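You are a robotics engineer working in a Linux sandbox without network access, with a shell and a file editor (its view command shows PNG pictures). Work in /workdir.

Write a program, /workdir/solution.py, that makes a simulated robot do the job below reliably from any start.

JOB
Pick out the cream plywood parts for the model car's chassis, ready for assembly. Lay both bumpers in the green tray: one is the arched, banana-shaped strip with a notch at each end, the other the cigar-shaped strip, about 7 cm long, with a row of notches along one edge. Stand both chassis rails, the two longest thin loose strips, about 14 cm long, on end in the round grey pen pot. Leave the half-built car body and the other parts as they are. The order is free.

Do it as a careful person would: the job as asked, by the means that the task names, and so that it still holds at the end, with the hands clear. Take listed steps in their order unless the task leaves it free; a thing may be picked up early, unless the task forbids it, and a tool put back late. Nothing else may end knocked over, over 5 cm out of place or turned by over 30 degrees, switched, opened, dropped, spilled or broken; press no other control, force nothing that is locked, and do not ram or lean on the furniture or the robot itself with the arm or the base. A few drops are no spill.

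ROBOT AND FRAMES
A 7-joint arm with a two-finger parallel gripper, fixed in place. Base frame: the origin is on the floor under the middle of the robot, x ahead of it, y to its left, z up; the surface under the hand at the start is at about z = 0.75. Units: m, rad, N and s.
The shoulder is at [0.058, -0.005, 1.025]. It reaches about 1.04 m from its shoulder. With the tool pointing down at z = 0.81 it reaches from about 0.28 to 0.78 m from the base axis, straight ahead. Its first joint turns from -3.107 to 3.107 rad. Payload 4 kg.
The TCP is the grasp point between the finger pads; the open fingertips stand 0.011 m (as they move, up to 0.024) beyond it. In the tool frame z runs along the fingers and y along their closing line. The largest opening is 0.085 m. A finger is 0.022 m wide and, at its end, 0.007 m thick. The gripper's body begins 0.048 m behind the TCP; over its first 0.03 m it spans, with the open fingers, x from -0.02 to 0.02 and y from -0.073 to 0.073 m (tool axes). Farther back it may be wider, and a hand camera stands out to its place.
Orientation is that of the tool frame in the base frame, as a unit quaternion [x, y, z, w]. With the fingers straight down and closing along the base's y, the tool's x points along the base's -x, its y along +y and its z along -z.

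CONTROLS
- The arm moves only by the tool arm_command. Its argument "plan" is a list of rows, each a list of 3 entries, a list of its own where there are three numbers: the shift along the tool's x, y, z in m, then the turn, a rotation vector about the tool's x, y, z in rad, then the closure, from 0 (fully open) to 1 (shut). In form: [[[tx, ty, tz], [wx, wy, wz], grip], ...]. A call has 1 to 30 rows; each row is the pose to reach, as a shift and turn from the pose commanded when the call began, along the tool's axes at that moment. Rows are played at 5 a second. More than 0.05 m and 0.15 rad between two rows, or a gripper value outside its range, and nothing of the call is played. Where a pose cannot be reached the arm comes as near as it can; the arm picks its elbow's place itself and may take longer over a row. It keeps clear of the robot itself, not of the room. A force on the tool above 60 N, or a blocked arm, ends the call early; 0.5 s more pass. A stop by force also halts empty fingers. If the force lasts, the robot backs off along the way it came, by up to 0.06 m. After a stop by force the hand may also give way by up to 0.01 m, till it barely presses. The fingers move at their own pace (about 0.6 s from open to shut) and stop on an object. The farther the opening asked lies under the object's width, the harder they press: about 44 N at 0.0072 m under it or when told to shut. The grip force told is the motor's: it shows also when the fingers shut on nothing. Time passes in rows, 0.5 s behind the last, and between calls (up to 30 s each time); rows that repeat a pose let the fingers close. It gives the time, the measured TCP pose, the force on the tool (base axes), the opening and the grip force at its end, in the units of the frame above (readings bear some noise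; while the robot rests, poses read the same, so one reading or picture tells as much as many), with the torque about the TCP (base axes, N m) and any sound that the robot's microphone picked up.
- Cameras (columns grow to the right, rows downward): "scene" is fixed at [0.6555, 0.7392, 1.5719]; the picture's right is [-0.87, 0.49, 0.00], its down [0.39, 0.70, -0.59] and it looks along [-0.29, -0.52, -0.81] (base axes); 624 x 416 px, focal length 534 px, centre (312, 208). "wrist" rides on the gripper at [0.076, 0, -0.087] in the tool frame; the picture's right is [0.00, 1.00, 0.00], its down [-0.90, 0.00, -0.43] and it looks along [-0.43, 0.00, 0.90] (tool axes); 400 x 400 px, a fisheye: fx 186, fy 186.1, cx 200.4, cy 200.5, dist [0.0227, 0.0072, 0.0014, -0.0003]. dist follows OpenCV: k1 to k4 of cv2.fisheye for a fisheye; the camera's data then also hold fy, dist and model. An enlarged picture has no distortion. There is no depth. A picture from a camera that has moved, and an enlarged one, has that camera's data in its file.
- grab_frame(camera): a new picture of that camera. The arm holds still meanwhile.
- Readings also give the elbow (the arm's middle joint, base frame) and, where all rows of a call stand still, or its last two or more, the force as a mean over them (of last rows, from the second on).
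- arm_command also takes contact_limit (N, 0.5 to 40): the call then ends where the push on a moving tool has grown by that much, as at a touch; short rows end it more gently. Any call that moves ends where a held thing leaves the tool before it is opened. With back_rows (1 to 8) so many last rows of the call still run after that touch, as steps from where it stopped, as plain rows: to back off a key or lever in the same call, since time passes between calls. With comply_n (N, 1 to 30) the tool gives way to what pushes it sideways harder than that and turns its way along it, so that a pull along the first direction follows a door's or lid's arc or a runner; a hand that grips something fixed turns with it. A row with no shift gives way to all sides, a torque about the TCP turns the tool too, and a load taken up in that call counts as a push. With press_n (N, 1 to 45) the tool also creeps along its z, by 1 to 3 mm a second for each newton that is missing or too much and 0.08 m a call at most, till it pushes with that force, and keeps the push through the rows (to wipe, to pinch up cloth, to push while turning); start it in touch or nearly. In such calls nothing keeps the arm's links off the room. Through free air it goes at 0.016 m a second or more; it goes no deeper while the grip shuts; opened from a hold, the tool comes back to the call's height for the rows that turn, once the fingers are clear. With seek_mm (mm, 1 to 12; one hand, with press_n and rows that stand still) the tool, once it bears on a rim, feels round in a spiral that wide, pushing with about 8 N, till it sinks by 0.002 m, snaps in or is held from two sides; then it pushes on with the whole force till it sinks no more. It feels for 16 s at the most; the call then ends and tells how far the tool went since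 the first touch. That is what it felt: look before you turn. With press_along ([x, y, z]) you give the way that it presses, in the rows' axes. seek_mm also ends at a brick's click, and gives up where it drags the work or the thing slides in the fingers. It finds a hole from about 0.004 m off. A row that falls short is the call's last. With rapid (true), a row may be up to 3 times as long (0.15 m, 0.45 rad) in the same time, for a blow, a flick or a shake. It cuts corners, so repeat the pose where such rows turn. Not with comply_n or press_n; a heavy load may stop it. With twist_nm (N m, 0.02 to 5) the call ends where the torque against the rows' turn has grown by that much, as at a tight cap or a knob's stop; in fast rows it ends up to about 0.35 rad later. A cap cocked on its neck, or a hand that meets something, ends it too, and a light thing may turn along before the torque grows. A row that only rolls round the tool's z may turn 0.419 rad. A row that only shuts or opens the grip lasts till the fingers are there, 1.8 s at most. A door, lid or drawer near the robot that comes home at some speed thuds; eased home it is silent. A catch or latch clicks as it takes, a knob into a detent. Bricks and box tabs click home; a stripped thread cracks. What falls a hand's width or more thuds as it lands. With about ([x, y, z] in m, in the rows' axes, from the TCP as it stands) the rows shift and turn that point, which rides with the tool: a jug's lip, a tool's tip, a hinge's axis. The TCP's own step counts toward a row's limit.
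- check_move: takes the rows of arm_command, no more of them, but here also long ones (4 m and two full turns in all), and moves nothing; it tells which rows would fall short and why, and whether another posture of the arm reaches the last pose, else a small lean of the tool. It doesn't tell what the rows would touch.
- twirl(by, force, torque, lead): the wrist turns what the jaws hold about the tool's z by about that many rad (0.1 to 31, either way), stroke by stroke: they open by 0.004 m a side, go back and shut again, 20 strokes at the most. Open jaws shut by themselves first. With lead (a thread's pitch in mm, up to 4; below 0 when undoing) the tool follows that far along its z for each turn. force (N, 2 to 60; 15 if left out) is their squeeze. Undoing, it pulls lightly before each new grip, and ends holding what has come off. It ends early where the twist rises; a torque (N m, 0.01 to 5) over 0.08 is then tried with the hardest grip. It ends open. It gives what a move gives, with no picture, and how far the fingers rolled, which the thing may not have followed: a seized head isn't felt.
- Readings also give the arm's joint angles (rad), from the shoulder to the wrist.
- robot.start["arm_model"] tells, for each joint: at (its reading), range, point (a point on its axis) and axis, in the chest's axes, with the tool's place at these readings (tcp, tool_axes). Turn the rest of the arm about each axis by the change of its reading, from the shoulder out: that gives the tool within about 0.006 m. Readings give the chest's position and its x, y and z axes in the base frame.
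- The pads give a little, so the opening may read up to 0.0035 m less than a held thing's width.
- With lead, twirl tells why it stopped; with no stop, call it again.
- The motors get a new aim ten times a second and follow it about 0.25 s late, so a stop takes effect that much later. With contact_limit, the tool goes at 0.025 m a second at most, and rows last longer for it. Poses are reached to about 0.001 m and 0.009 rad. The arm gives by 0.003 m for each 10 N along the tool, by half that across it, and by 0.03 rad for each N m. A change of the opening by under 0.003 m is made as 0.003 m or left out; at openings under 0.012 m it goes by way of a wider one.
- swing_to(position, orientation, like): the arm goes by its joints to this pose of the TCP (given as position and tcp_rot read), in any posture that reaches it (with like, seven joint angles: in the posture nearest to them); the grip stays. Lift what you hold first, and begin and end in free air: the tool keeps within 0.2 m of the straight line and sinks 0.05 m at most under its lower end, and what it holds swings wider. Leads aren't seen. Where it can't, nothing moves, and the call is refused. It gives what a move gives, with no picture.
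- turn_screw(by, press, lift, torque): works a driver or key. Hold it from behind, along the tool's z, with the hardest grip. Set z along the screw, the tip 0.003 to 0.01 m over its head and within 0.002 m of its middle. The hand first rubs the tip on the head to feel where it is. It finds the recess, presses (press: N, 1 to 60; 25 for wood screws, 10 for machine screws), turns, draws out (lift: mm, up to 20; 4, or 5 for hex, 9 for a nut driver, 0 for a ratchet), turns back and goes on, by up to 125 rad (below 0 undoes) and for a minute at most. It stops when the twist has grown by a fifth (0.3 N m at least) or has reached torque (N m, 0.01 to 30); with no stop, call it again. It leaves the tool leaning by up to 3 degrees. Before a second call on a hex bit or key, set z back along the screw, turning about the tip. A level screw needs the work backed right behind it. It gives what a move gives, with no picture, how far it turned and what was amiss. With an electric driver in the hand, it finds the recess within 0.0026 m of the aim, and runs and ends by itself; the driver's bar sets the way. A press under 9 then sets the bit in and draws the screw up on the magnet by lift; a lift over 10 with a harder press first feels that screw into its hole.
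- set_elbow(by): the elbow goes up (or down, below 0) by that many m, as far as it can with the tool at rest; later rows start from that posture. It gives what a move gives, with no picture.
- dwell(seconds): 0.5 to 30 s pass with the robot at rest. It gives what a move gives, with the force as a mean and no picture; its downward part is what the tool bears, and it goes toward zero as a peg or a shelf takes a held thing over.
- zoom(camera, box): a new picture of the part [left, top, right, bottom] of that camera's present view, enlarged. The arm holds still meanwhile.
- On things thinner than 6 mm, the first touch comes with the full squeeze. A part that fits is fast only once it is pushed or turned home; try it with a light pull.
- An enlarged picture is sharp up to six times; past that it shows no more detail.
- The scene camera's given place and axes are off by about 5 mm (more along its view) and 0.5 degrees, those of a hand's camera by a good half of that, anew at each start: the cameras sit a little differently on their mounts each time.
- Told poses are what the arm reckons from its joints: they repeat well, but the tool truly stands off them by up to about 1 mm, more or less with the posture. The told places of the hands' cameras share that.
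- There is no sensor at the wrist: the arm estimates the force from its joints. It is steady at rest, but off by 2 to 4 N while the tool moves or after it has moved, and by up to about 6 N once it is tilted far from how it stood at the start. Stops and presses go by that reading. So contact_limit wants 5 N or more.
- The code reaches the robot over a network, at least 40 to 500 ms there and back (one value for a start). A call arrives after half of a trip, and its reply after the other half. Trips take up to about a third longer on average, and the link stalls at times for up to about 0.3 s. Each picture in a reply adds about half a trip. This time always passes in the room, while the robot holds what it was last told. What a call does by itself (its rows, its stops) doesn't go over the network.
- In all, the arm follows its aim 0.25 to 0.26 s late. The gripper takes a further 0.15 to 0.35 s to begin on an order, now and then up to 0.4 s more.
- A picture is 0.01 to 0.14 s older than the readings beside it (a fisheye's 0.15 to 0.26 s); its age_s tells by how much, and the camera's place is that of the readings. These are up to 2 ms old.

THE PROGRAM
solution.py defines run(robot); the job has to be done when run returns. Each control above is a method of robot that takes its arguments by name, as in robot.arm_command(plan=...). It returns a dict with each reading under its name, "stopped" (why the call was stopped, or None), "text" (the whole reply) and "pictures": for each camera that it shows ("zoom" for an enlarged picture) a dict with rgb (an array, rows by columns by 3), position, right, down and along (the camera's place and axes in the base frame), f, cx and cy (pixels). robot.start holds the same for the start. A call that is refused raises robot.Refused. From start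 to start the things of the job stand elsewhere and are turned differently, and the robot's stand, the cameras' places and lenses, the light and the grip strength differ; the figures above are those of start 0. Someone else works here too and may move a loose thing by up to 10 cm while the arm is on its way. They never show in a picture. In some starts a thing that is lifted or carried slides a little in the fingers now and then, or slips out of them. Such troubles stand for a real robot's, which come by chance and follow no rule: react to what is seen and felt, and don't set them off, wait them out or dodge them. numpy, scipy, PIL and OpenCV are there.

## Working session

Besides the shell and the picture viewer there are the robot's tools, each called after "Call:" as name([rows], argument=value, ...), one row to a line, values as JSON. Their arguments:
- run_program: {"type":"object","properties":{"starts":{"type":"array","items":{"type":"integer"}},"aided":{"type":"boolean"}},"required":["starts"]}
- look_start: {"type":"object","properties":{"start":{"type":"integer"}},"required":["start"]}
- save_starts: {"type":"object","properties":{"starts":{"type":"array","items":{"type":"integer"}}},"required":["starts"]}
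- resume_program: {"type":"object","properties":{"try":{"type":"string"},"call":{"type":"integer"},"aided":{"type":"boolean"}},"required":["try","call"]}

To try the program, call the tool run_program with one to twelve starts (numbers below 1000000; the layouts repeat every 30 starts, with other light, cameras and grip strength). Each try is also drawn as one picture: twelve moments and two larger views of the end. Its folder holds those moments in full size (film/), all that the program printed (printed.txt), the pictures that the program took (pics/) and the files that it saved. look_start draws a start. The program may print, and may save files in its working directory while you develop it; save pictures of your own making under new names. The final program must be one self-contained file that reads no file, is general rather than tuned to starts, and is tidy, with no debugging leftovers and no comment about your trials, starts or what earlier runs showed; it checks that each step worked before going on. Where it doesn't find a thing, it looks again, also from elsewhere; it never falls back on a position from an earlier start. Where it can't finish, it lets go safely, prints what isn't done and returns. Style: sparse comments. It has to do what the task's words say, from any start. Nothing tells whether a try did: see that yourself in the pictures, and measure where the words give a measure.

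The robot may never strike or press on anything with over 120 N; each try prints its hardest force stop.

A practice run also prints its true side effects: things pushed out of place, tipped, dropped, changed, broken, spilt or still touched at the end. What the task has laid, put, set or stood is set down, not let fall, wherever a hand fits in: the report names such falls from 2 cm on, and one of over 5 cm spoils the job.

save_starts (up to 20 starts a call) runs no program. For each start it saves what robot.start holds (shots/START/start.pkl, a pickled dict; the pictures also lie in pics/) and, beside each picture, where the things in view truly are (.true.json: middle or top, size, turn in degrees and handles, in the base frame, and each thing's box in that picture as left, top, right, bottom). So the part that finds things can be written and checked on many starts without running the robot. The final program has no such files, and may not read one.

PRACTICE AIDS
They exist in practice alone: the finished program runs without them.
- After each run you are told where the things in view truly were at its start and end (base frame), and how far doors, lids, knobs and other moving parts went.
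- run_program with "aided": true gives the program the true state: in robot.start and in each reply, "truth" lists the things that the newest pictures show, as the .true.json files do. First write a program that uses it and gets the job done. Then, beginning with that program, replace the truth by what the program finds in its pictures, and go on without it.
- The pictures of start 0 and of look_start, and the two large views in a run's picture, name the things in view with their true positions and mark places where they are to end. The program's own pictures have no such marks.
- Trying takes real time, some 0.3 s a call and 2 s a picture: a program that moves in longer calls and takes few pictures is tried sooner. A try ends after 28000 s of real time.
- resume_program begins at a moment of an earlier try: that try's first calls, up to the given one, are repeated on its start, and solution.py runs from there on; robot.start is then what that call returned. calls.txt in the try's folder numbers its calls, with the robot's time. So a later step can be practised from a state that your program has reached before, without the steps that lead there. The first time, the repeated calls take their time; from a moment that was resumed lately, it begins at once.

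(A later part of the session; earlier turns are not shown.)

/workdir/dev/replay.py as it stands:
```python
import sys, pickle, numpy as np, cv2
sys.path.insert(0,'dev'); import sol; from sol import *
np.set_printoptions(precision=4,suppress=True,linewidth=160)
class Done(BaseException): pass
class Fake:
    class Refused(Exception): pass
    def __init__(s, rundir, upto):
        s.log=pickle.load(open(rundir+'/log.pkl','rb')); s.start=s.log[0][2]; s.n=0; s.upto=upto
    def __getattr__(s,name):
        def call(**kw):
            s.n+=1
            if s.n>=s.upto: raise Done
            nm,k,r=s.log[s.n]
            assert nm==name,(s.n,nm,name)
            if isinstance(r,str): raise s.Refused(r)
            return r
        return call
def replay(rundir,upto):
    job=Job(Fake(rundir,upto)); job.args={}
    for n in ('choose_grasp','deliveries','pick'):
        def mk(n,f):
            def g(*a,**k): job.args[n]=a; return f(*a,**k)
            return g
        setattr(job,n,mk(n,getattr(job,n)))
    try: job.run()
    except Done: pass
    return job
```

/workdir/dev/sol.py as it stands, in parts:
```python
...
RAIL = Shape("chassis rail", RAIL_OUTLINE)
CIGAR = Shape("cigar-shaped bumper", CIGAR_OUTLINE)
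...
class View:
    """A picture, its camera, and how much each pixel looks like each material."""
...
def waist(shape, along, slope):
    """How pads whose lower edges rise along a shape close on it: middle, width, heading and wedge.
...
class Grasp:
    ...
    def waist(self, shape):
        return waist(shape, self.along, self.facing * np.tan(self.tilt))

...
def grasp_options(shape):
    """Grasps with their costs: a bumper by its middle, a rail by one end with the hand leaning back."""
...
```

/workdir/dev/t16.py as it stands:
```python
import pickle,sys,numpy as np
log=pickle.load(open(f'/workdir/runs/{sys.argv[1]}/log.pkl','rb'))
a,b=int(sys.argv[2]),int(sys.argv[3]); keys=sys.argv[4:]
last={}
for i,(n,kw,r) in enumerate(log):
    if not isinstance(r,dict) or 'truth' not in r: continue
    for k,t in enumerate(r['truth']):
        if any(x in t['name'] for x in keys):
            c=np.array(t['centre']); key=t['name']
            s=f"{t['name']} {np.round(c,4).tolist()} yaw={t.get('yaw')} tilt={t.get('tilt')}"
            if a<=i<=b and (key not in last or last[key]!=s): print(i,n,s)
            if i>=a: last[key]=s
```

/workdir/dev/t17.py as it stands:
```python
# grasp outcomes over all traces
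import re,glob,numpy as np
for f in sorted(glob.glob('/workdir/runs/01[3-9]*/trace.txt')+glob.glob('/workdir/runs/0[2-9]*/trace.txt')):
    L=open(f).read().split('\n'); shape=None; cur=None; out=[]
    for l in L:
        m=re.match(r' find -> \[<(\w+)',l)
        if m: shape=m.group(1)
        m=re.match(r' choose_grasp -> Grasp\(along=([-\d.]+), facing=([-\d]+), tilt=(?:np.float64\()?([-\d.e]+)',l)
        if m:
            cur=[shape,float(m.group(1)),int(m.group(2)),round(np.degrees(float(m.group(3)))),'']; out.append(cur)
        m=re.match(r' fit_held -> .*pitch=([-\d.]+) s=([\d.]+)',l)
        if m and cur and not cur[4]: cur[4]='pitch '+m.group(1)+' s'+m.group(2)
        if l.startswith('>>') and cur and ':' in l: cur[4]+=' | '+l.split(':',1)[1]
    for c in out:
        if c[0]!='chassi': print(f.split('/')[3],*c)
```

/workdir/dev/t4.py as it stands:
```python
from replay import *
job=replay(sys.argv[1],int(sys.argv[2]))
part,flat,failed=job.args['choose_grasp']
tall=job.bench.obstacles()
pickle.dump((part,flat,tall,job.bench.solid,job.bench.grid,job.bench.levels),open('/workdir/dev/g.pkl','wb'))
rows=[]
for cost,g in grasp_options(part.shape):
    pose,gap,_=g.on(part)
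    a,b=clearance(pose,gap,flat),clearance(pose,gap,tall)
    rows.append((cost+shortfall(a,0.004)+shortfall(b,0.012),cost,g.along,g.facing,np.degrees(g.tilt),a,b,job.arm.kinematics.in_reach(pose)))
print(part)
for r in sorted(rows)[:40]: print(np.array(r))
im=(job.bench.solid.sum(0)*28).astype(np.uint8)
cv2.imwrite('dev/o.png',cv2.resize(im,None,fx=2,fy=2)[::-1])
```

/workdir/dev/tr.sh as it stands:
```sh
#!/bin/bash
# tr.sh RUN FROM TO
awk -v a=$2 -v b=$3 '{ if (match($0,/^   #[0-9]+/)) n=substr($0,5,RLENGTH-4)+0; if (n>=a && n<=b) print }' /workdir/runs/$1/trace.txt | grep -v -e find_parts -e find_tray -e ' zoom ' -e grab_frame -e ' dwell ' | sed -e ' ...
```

```bash
cd /workdir; cat runs/021_start0/printed.txt | cut -c1-190
```

```text
X along=+12 tilt=-9 full=0 w=18.0 h=-0.1 gap0=26.0 | dz=0.3 gap=19.1 g=21.5 F=0.7 t=0 | held gap=19.1 tilt=0 z=0.781
X along=+12 tilt=-9 full=1 w=18.0 h=-0.2 gap0=27.1 | dz=0.4 gap=19.1 g=25.1 F=1.1 t=0 | dz=0.4 gap=19.1 g=44.0 F=1.3 t=0 | held gap=19.1 tilt=0 z=0.781
X along=+12 tilt=+9 full=0 w=17.0 h=-0.3 gap0=24.8 | dz=0.6 gap=15.2 g=16.7 F=1.9 t=0 | held gap=15.2 tilt=1 z=0.781
X along=+12 tilt=+9 full=1 w=17.0 h=-0.2 gap0=23.7 | dz=0.5 gap=15.2 g=16.7 F=0.9 t=0 | dz=0.5 gap=15.2 g=43.9 F=1.4 t=0 | held gap=15.2 tilt=1 z=0.781
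X along=+12 tilt=-14 full=0 w=16.4 h=-0.2 gap0=23.9 | dz=0.9 gap=16.3 g=16.7 F=1.5 t=2 | held gap=16.3 tilt=2 z=0.78
X along=+12 tilt=-14 full=1 w=16.4 h=-0.4 gap0=23.9 | dz=0.7 gap=16.3 g=16.7 F=2.3 t=1 | dz=0.7 gap=16.3 g=43.6 F=2.3 t=1 | held gap=16.3 tilt=1 z=0.781
X along=+12 tilt=+14 full=0 w=16.3 h=-0.3 gap0=23.9 | dz=0.5 gap=15.2 g=16.5 F=0.8 t=0 | held gap=15.2 tilt=0 z=0.781
X along=+12 tilt=+14 full=1 w=16.3 h=-0.4 gap0=23.7 | dz=0.4 gap=15.2 g=16.4 F=2.2 t=1 | dz=0.5 gap=15.2 g=43.7 F=2.4 t=1 | held gap=15.2 tilt=1 z=0.781
X along=+8 tilt=+9 full=0 w=16.4 h=-0.3 gap0=23.2 | dz=1.1 gap=14.5 g=17.7 F=1.0 t=0 | held gap=14.5 tilt=0 z=0.781
X along=+8 tilt=+9 full=1 w=16.4 h=-0.4 gap0=25.3 | dz=0.5 gap=14.7 g=16.0 F=0.6 t=0 | dz=0.5 gap=14.7 g=44.7 F=0.5 t=0 | held gap=14.7 tilt=0 z=0.781
X along=+8 tilt=-9 full=0 w=16.5 h=-0.4 gap0=25.5 | dz=0.4 gap=16.3 g=17.2 F=1.1 t=0 | held gap=16.3 tilt=0 z=0.781
X along=+8 tilt=-9 full=1 w=16.5 h=-0.5 gap0=24.4 | dz=1.5 gap=16.1 g=17.0 F=1.6 t=2 | dz=1.5 gap=16.1 g=43.7 F=3.6 t=2 | held gap=16.1 tilt=2 z=0.78
X along=+0 tilt=+9 full=0 w=15.2 h=0.2 gap0=14.5 | dz=0.4 gap=14.5 g=17.2 F=1.5 t=0 | held gap=14.5 tilt=0 z=0.781
X along=+0 tilt=+9 full=1 w=15.2 h=-0.3 gap0=22.3 | dz=0.4 gap=14.5 g=16.0 F=-0.6 t=0 | dz=0.4 gap=14.5 g=43.8 F=-0.7 t=0 | held gap=14.5 tilt=0 z=0.782
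X along=+0 tilt=-9 full=0 w=15.4 h=-0.2 gap0=22.3 | dz=0.2 gap=15.6 g=21.3 F=-0.7 t=0 | held gap=15.6 tilt=0 z=0.781
X along=+0 tilt=-9 full=1 w=15.4 h=-0.1 gap0=23.7 | dz=0.3 gap=15.6 g=20.8 F=-0.4 t=0 | dz=0.1 gap=15.6 g=43.8 F=1.3 t=0 | held gap=15.6 tilt=0 z=0.781
X along=+0 tilt=+21 full=0 w=14.7 h=-0.2 gap0=23.2 | dz=0.2 gap=14.5 g=16.8 F=-1.6 t=0 | held gap=14.5 tilt=0 z=0.781
X along=+0 tilt=+21 full=1 w=14.7 h=-0.3 gap0=22.8 | dz=0.4 gap=14.5 g=17.1 F=-1.1 t=0 | dz=0.4 gap=14.5 g=43.8 F=-1.8 t=0 | held gap=14.5 tilt=0 z=0.781
X along=-8 tilt=-9 full=0 w=15.8 h=-0.3 gap0=22.3 | dz=0.7 gap=14.7 g=16.8 F=1.6 t=1 | held gap=14.7 tilt=2 z=0.781
X along=-8 tilt=-9 full=1 w=15.8 h=-0.3 gap0=22.8 | dz=0.5 gap=14.7 g=16.8 F=1.9 t=1 | dz=0.5 gap=14.7 g=44.1 F=2.3 t=0 | held gap=14.7 tilt=1 z=0.781
X along=+4 tilt=-5 full=0 w=19.2 h=-0.3 gap0=27.6 | dz=0.4 gap=19.6 g=20.9 F=1.7 t=0 | held gap=19.6 tilt=0 z=0.781
X along=+4 tilt=-5 full=1 w=19.2 h=-0.3 gap0=27.6 | dz=0.5 gap=19.6 g=17.3 F=1.1 t=0 | dz=2.9 gap=0.0 g=33.9 F=1.4 t=0 | LOST the part slipped out of the fingers moved=1
X along=+12 tilt=+5 full=0 w=19.1 h=-0.2 gap0=26.9 | dz=0.7 gap=15.6 g=1.4 F=1.3 t=0 | held gap=14.7 tilt=0 z=0.751
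X along=+12 tilt=+5 full=1 w=19.1 h=-0.3 gap0=26.9 | dz=1.5 gap=14.7 g=0.1 F=1.9 t=0 | dz=3.0 gap=0.0 g=33.6 F=4.0 t=0 | LOST the part slipped out of the fingers moved=2
X along=+12 tilt=-9 full=0 w=18.0 h=-0.1 gap0=26.9 | dz=0.5 gap=19.1 g=21.5 F=0.9 t=0 | held gap=19.1 tilt=0 z=0.782
X along=+12 tilt=-9 full=1 w=18.0 h=0.1 gap0=19.1 | dz=0.1 gap=19.1 g=21.5 F=2.2 t=0 | dz=0.4 gap=19.1 g=44.1 F=2.7 t=1 | LOST the part slipped out of the fingers moved=6
X along=+12 tilt=+9 full=0 w=17.0 h=-0.3 gap0=26.0 | dz=0.7 gap=15.2 g=15.7 F=0.4 t=0 | held gap=15.2 tilt=0 z=0.781
X along=+12 tilt=+9 full=1 w=17.0 h=-0.1 gap0=25.3 | dz=0.5 gap=15.2 g=16.7 F=0.7 t=1 | dz=0.6 gap=15.2 g=44.4 F=1.0 t=1 | held gap=15.2 tilt=1 z=0.781
X along=+12 tilt=-14 full=0 w=16.4 h=-0.3 gap0=23.7 | dz=0.3 gap=16.3 g=16.9 F=0.1 t=0 | held gap=16.3 tilt=1 z=0.782
X along=+12 tilt=-14 full=1 w=16.4 h=-0.3 gap0=24.8 | dz=0.3 gap=16.3 g=16.9 F=-0.7 t=0 | dz=0.4 gap=16.3 g=43.8 F=-0.9 t=0 | held gap=16.3 tilt=0 z=0.781
X along=+12 tilt=+14 full=0 w=16.3 h=-0.3 gap0=23.9 | dz=0.3 gap=15.6 g=16.3 F=-0.7 t=0 | held gap=15.6 tilt=0 z=0.781
X along=+12 tilt=+14 full=1 w=16.3 h=-0.2 gap0=23.7 | dz=0.3 gap=15.2 g=16.4 F=-1.2 t=0 | dz=0.3 gap=15.2 g=43.7 F=-1.3 t=0 | held gap=15.2 tilt=0 z=0.781
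X along=+8 tilt=+9 full=0 w=16.4 h=-0.3 gap0=23.2 | dz=1.2 gap=14.5 g=16.2 F=1.4 t=0 | held gap=14.5 tilt=0 z=0.781
X along=+8 tilt=+9 full=1 w=16.4 h=-0.5 gap0=25.3 | dz=0.8 gap=14.7 g=17.1 F=2.0 t=0 | dz=0.8 gap=14.7 g=43.8 F=2.2 t=0 | held gap=14.7 tilt=1 z=0.781
X along=+8 tilt=-9 full=0 w=16.5 h=-0.3 gap0=25.5 | dz=1.3 gap=16.3 g=18.0 F=1.8 t=0 | held gap=16.3 tilt=3 z=0.779
X along=+8 tilt=-9 full=1 w=16.5 h=-0.1 gap0=23.9 | dz=0.5 gap=16.3 g=17.0 F=2.0 t=1 | dz=0.8 gap=16.3 g=43.5 F=2.6 t=2 | held gap=16.3 tilt=2 z=0.78
X along=+0 tilt=+9 full=0 w=15.2 h=-0.2 gap0=20.7 | dz=0.5 gap=14.7 g=17.0 F=1.7 t=0 | held gap=14.7 tilt=0 z=0.781
X along=+0 tilt=+9 full=1 w=15.2 h=-0.4 gap0=22.8 | dz=0.3 gap=14.5 g=16.5 F=0.3 t=0 | dz=0.4 gap=14.5 g=43.7 F=0.1 t=0 | held gap=14.5 tilt=0 z=0.781
X along=+0 tilt=-9 full=0 w=15.4 h=-0.3 gap0=22.3 | dz=0.3 gap=15.6 g=21.5 F=-0.1 t=0 | held gap=15.6 tilt=0 z=0.781
X along=+0 tilt=-9 full=1 w=15.4 h=-0.3 gap0=23.7 | dz=0.4 gap=15.6 g=21.1 F=1.1 t=0 | dz=0.8 gap=15.6 g=43.8 F=2.1 t=1 | held gap=15.6 tilt=1 z=0.781
X along=+0 tilt=+21 full=0 w=14.7 h=-0.2 gap0=20.0 | dz=0.3 gap=14.5 g=16.8 F=1.2 t=1 | held gap=14.5 tilt=1 z=0.781
X along=+0 tilt=+21 full=1 w=14.7 h=-0.5 gap0=22.8 | dz=0.4 gap=14.5 g=17.0 F=-1.4 t=0 | dz=0.4 gap=14.5 g=43.8 F=-1.6 t=0 | held gap=14.5 tilt=0 z=0.781
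X along=-8 tilt=-9 full=0 w=15.8 h=-0.1 gap0=22.3 | dz=0.3 gap=14.7 g=16.8 F=2.1 t=2 | held gap=14.7 tilt=2 z=0.782
X along=-8 tilt=-9 full=1 w=15.8 h=-0.2 gap0=23.2 | dz=1.0 gap=14.7 g=16.4 F=0.8 t=0 | dz=1.0 gap=14.7 g=44.6 F=2.1 t=0 | held gap=14.7 tilt=0 z=0.781
X along=+4 tilt=-5 full=0 w=19.2 h=-0.5 gap0=27.1 | dz=0.4 gap=19.6 g=17.0 F=1.8 t=0 | held gap=19.6 tilt=0 z=0.781
X along=+4 tilt=-5 full=1 w=19.2 h=-0.5 gap0=27.6 | dz=0.4 gap=19.6 g=20.5 F=-0.9 t=0 | dz=0.5 gap=19.6 g=43.6 F=-1.1 t=0 | held gap=19.6 tilt=0 z=0.782
X along=+12 tilt=+5 full=0 w=19.1 h=-0.5 gap0=28.1 | dz=2.1 gap=15.2 g=0.2 F=0.6 t=12 | held gap=15.2 tilt=0 z=0.751
X along=+12 tilt=+5 full=1 w=19.1 h=-0.3 gap0=27.1 | dz=1.1 gap=15.6 g=1.6 F=1.4 t=0 | dz=2.9 gap=0.0 g=34.0 F=-1.0 t=0 | LOST the part slipped out of the fingers moved=5
```

```bash
cd /workdir; grep -n -A3 -e "#15[56] " -e "#160 " -e "#16[56] " -e "#20[89] " -e "#24[67] " runs/019_start22/trace.txt | grep -e find_pot -e grab | cut -c1-120; python dev/t16.py 019_start22 0 400 "pen pot" | awk '{v=$5 $6 $7; if (l!=v) print; l=v}'; python - <<'EOF'
import pickle,cv2,numpy as np
log=pickle.load(open('/workdir/runs/019_start22/log.pkl','rb'))
ims=[]
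for n in (156,160,166,209,247):
    p=list(log[n][2]['pictures'].values())[0]
    ims.append(cv2.resize(np.array(p['rgb'])[...,::-1].astype(np.uint8),(500,500)))
ims.append(ims[0]*0)
cv2.imwrite('dev/o2.png',np.vstack([np.hstack(ims[:3]),np.hstack(ims[3:])]))
EOF
python dev/t4.py runs/019_start26 23 | head -24;  dev/tr.sh 019_start22 260 330 170 | grep -v " rows="
```

```text
265:   #156 grab_frame {'camera': 'wrist'}
266- find_pot -> [[0.4205, 0.4229], 2.1360] (0.6s)
272:   #160 grab_frame {'camera': 'wrist'}
273- find_pot -> [[0.5884, 0.4956], 1.2231] (0.5s)
283:   #166 grab_frame {'camera': 'wrist'}
284- find_pot -> [[0.6944, 0.4899], 0.4334] (0.5s)
346:   #209 grab_frame {'camera': 'wrist'}
347- find_pot -> [[0.7058, 0.5003], 0.3532] (0.4s)
402:   #247 grab_frame {'camera': 'wrist'}
403- find_pot -> [[0.7225, 0.4239], 0.3617] (0.4s)
0 start pen pot [0.425, 0.422, 0.799] yaw=146.0 tilt=0
295 arm_command pen pot [0.424, 0.422, 0.799] yaw=146.0 tilt=0
Part(shape=<sol.Shape object at 0x7faf4456c050>, centre=array([0.578 , 0.4765, 0.753 ]), axes=array([[ 0.8244, -0.5661,  0.    ],
       [ 0.5661,  0.8244,  0.    ],
       [ 0.    ,  0.    ,  1.    ]]), score=np.float64(0.9667058518432228))
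[ 5.547   3.349  -0.021   1.     29.      0.0224  0.0017  1.    ]
[10.8079  0.5    -0.008   1.     21.      0.0159 -0.0054  1.    ]
[10.8926  0.9    -0.008   1.     29.      0.0172 -0.005   1.    ]
[10.9611  0.65   -0.004   1.     29.      0.0149 -0.0054  1.    ]
[ 11.525    0.25    -0.004   -1.     -21.       0.0134  -0.0067   1.    ]
[11.525   0.25   -0.004   1.     21.      0.0134 -0.0067  1.    ]
[11.5596  0.4     0.      1.     29.      0.0127 -0.0065  1.    ]
[ 11.8995   0.6     -0.008   -1.     -14.       0.0159  -0.0067   1.    ]
[11.8995  0.6    -0.008   1.     14.      0.0159 -0.0067  1.    ]
[11.9102  0.      0.      1.     21.      0.0109 -0.0075  1.    ]
[ 11.9102   0.       0.      -1.     -21.       0.0109  -0.0075   1.    ]
[12.0886  2.943  -0.021   1.     21.      0.0209 -0.0037  1.    ]
[ 12.6035   0.5     -0.008   -1.     -21.       0.0159  -0.0077   1.    ]
[12.741   2.4137 -0.021   1.     14.      0.0198 -0.0054  1.    ]
[ 12.741    2.4137  -0.021   -1.     -14.       0.0198  -0.0054   1.    ]
[12.825   0.65    0.004  -1.     29.      0.01   -0.0078  0.    ]
[12.9989  0.4     0.     -1.     29.      0.0132 -0.0083  0.    ]
[13.0314  0.65    0.004   1.     29.      0.0104 -0.0081  1.    ]
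[13.0898  0.35   -0.004   1.     14.      0.0137 -0.0085  1.    ]
[ 13.0898   0.35    -0.004   -1.     -14.       0.0137  -0.0085   1.    ]
[13.227  0.9    0.008 -1.    29.     0.008 -0.008  0.   ]
 find_pot -> [[0.4919, -0.081], 0.3164] (0.6s)
 find -> [<chassi c=[0.5893, -0.0827, 0.753] yaw=8.4 pitch=0.0 s=0.789>, view] (10.8s)
   #264 check every row is in reach
 choose_grasp -> Grasp(along=0.0445, facing=-1, tilt=(0.3490658503988659)) (0.7s)
 find_pot -> [[0.4789, -0.0696], 0.3802] (0.3s)
 confirm -> <chassi c=[0.5827, -0.0816, 0.753] yaw=8.4 pitch=0.0 s=0.839> (0.2s)
 touch -> -0.0001 (0.0s)
 fit_held -> <chassi c=[0.5826, -0.0811, 0.7839] yaw=10.3 pitch=-0.6 s=0.969> (0.8s)
 route -> [<Pose [0.6288, -0.0748, 0.8063] [-171.6, 20.0, 0.0]>, <Pose [0.5645, 0.54, 1.0045] [-79.9, -28.6, 0.0]>, <Pose [0.5645, 0.54, 1.0045] [-79.9, -28.6, 0.0]>] (0.
   #280 check every row is in reach
 fit_held -> <chassi c=[0.5661, 0.5276, 0.9551] yaw=103.0 pitch=48.8 s=0.770> (1.7s)
 find_pot -> [[0.4233, 0.4197], 2.1313] (0.6s)
 route -> [<Pose [0.5645, 0.54, 1.0045] [-79.9, -28.6, 0.0]>, <Pose [0.457, 0.4534, 1.0039] [-120.2, -28.6, 0.0]>, <Pose [0.457, 0.4534, 1.0039] [-120.2, -28.6, 0.0]>] (0
   #286 check every row is in reach
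 fit_held -> <chassi c=[0.4498, 0.4425, 0.9552] yaw=63.4 pitch=48.1 s=0.946> (0.7s)
 find_pot -> [[0.4212, 0.4195], 1.9885] (1.5s)
 touch -> -0.0006 (0.0s)
 find_pot -> [[0.4179, 0.4181], 0.6640] (0.4s)
 stand -> True (0.7s)
 find_pot -> [[0.4259, 0.4242], 1.7787] (0.4s)
 find_standing -> [[[0.4299, 0.3922, 0.753], [0.4394, 0.4693, 0.8659]], [[0.4339, 0.4242, 0.753], [0.4111, 0.4695, 0.8803]]] (0.3s)
 count_standing -> 2 (1.2s)
 find_pot -> [[0.4261, 0.4242], 1.1669] (0.5s)
>> Both bumpers lie in the tray and both rails stand in the pot.
>> cpu 183
```

View /workdir/dev/o2.png

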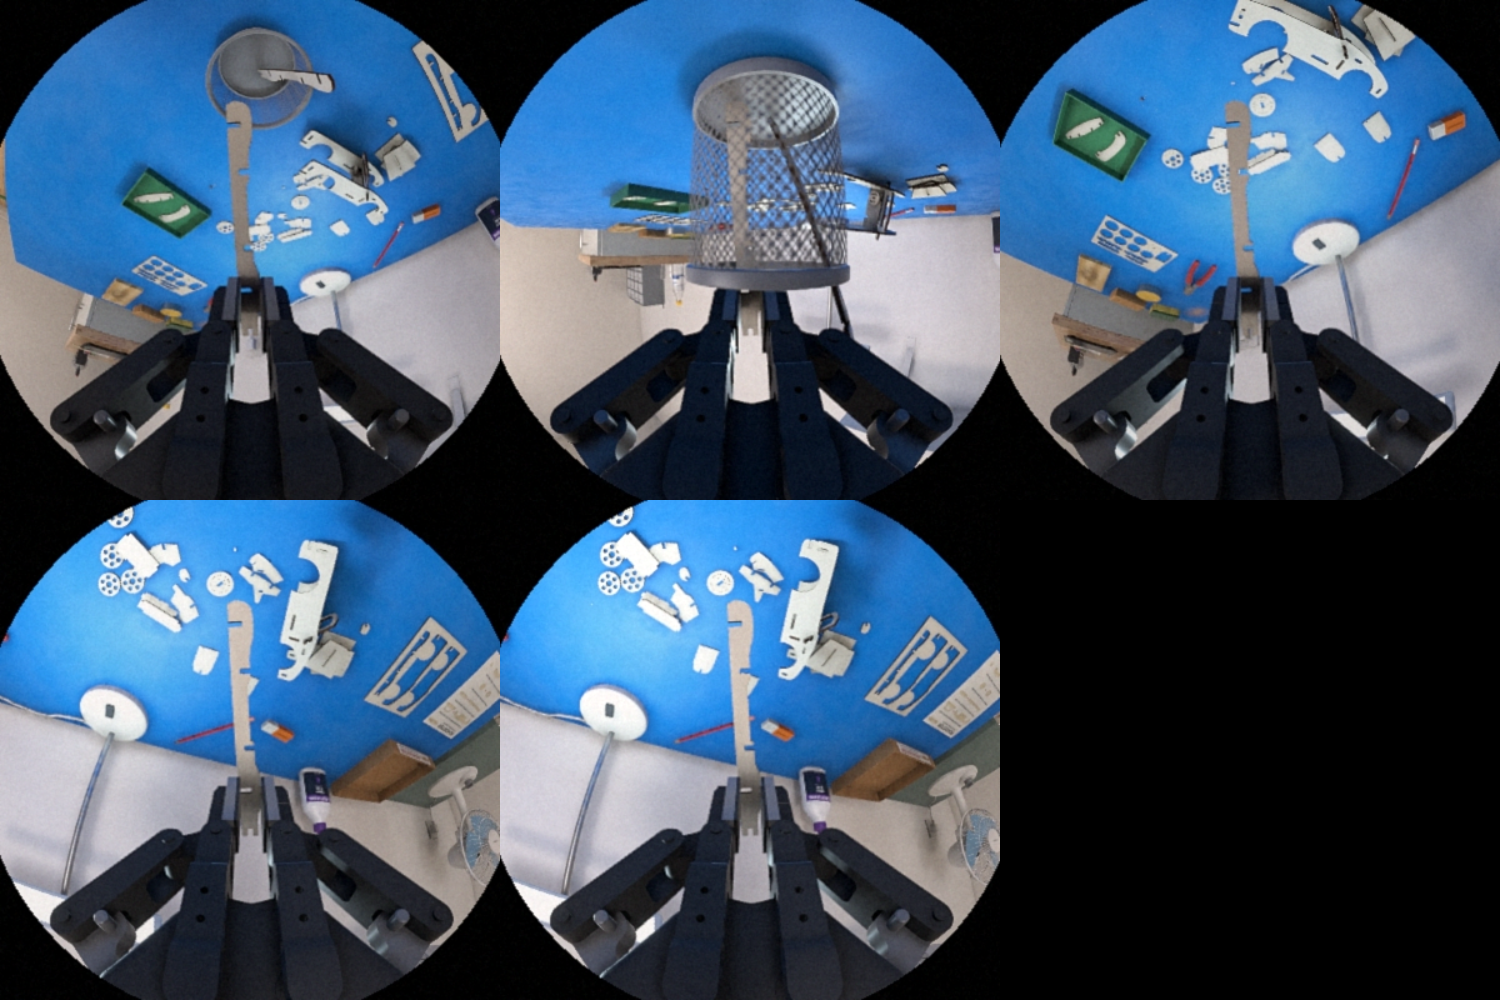

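```bash
cd /workdir; python dev/t4.py runs/019_start7 78 | head -12;  python - <<'EOF'
import pickle,cv2,numpy as np,sys
sys.path.insert(0,'dev'); from sol import *
log=pickle.load(open('/workdir/runs/019_start22/log.pkl','rb'))
ims=[]
for n in (263,271):
  for k in range(n-1,n+3):
    if log[k][0]=='zoom':
      p=list(log[k][2]['pictures'].values())[0]; v=View(p)
      ims.append(np.vstack([cv2.resize(np.array(p['rgb'])[...,::-1].astype(np.uint8),(500,500)),cv2.resize(cv2.cvtColor((v.cream*255).astype(np.uint8),cv2.COLOR_GRAY2BGR),(500,500))])); break
cv2.imwrite('dev/o2.png',np.hstack(ims))
EOF
```

```text
banana-shaped bumper: the part slipped out of the fingers
Part(shape=<sol.Shape object at 0x7f65cc8dc190>, centre=array([0.5275, 0.528 , 0.756 ]), axes=array([[ 0.4159,  0.9094,  0.    ],
       [ 0.9094, -0.4159,  0.    ],
       [ 0.    ,  0.    ,  1.    ]]), score=np.float64(0.8085389055524554))
[13.5088  0.353  -0.004   1.     21.      0.003  -0.0087  1.    ]
[ 13.5088   0.353   -0.004   -1.     -21.       0.003   -0.0087   1.    ]
[13.5132  0.3195  0.      1.     21.      0.0037 -0.009   1.    ]
[ 13.5132   0.3195   0.      -1.     -21.       0.0037  -0.009    1.    ]
[ 13.5521   0.65    -0.004   -1.     -29.       0.0035  -0.0086   1.    ]
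[13.5521  0.65   -0.004   1.     29.      0.0035 -0.0086  1.    ]
[ 14.0162   0.4      0.      -1.     -29.       0.0047  -0.0095   1.    ]
[14.0162  0.4     0.      1.     29.      0.0047 -0.0095  1.    ]
```

View /workdir/dev/o2.png

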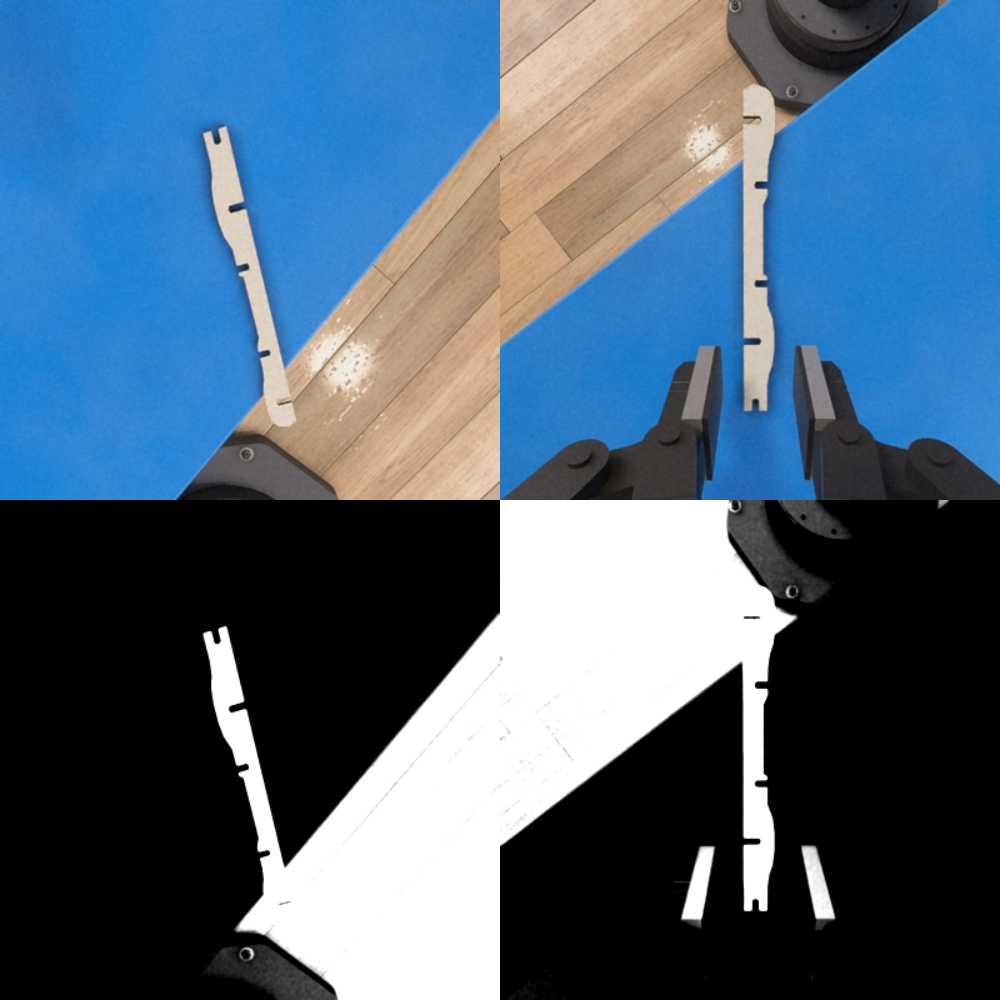

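```bash
cd /workdir/dev; python - <<'EOF'
from sol import *
for c,g in grasp_options(RAIL): print(round(c,2), g.along, g.facing, round(np.degrees(g.tilt)), 'w %.1f wedge %.2f'%(1000*g.waist(RAIL)[1], g.waist(RAIL)[3]))
for c,g in grasp_options(CIGAR):
    if abs(g.along)>0.02 and g.facing==1: print(round(c,2), g.along, g.facing, round(np.degrees(g.tilt)), 'w %.1f wedge %.2f'%(1000*g.waist(CIGAR)[1], g.waist(CIGAR)[3]))
EOF
cd ..; sed -i 's/if c\[0\]!=.chassi.: print/if True: print/' dev/t17.py; python dev/t17.py | grep chassi | cut -d' ' -f2- | awk '{k=$2" "$4; n[k]++; if ($0 ~ /\|/) f[k]=f[k] " " substr($0,index($0,"|"))} END {for (k in n) print k, n[k], f[k]}' | cut -c1-250
```

```text
0.0 -0.049 1 30 w 13.0 wedge 0.00
0.3 -0.049 1 20 w 13.0 wedge 0.00
0.5 -0.049 1 38 w 13.0 wedge 0.00
1.2 -0.049 1 12 w 13.0 wedge 0.00
0.3 0.0445 -1 30 w 12.9 wedge 0.02
0.6 0.0445 -1 20 w 13.0 wedge 0.00
0.8 0.0445 -1 38 w 12.8 wedge 0.05
1.5 0.0445 -1 12 w 13.0 wedge 0.00
1.2 -0.057 1 30 w 13.0 wedge 0.00
1.5 -0.057 1 20 w 13.0 wedge 0.00
1.7 -0.057 1 38 w 13.0 wedge 0.00
2.4 -0.057 1 12 w 13.0 wedge 0.00
2.53 0.06 -1 30 w 10.1 wedge 0.26
4.27 0.06 -1 20 w 10.1 wedge 0.56
2.5 0.06 -1 38 w 10.1 wedge 0.12
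8.2 0.06 -1 12 w 10.7 wedge 1.37
1.31 0.021 1 21 w 14.7 wedge 0.00
2.77 0.021 1 -21 w 14.5 wedge 0.46
1.41 0.021 1 14 w 15.1 wedge 0.00
2.46 0.021 1 -14 w 15.0 wedge 0.37
1.71 0.021 1 29 w 14.5 wedge 0.00
2.8 0.021 1 -29 w 14.3 wedge 0.38
2.11 0.021 1 9 w 15.5 wedge 0.00
7.02 0.021 1 -9 w 15.2 wedge 1.18
2.94 -0.021 1 21 w 14.3 wedge 0.49
1.31 -0.021 1 -21 w 14.5 wedge 0.00
2.41 -0.021 1 14 w 14.8 wedge 0.36
1.41 -0.021 1 -14 w 15.0 wedge 0.00
3.35 -0.021 1 29 w 13.9 wedge 0.49
1.71 -0.021 1 -29 w 14.2 wedge 0.00
7.11 -0.021 1 9 w 15.0 wedge 1.57
2.11 -0.021 1 -9 w 15.3 wedge 0.00
-0.049 38 1 
0.0445 20 1 
-0.057 38 2  |  there is no way into the pot |  there is no way into the pot
0.0445 12 3  |  the arm fell short |  the arm fell short |  the arm fell short |  the arm fell short
0.0445 30 5  |  the part slipped out of the fingers |  the arm fell short |  the part slipped out of the fingers |  the part slipped out of the fingers
-0.049 20 3  |  not found |  not found |  chassis rail
-0.049 30 20  |  not found |  not found |  chassis rail |  not found |  not found |  not found |  chassis rail |  the fingers missed it |  DELIBERATE DROP |  the fingers missed it |  banana-shaped bumper
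-0.049 12 3  |  DELIBERATE DROP
-0.057 20 3  |  there is no way into the pot |  there is no way into the pot
-0.057 12 2  |  there is no way into the pot |  there is no way into the pot
-0.057 30 9  |  there is no way into the pot |  there is no way into the pot |  there is no way into the pot |  there is no way into the pot |  there is no way into the pot |  not found |  not found |  chassis rail
0.061 30 4  |  it could not be put into the pot |  it could not be put into the pot |  the part slipped out of the fingers |  the part slipped out of the fingers |  not found |  chassis rail
```

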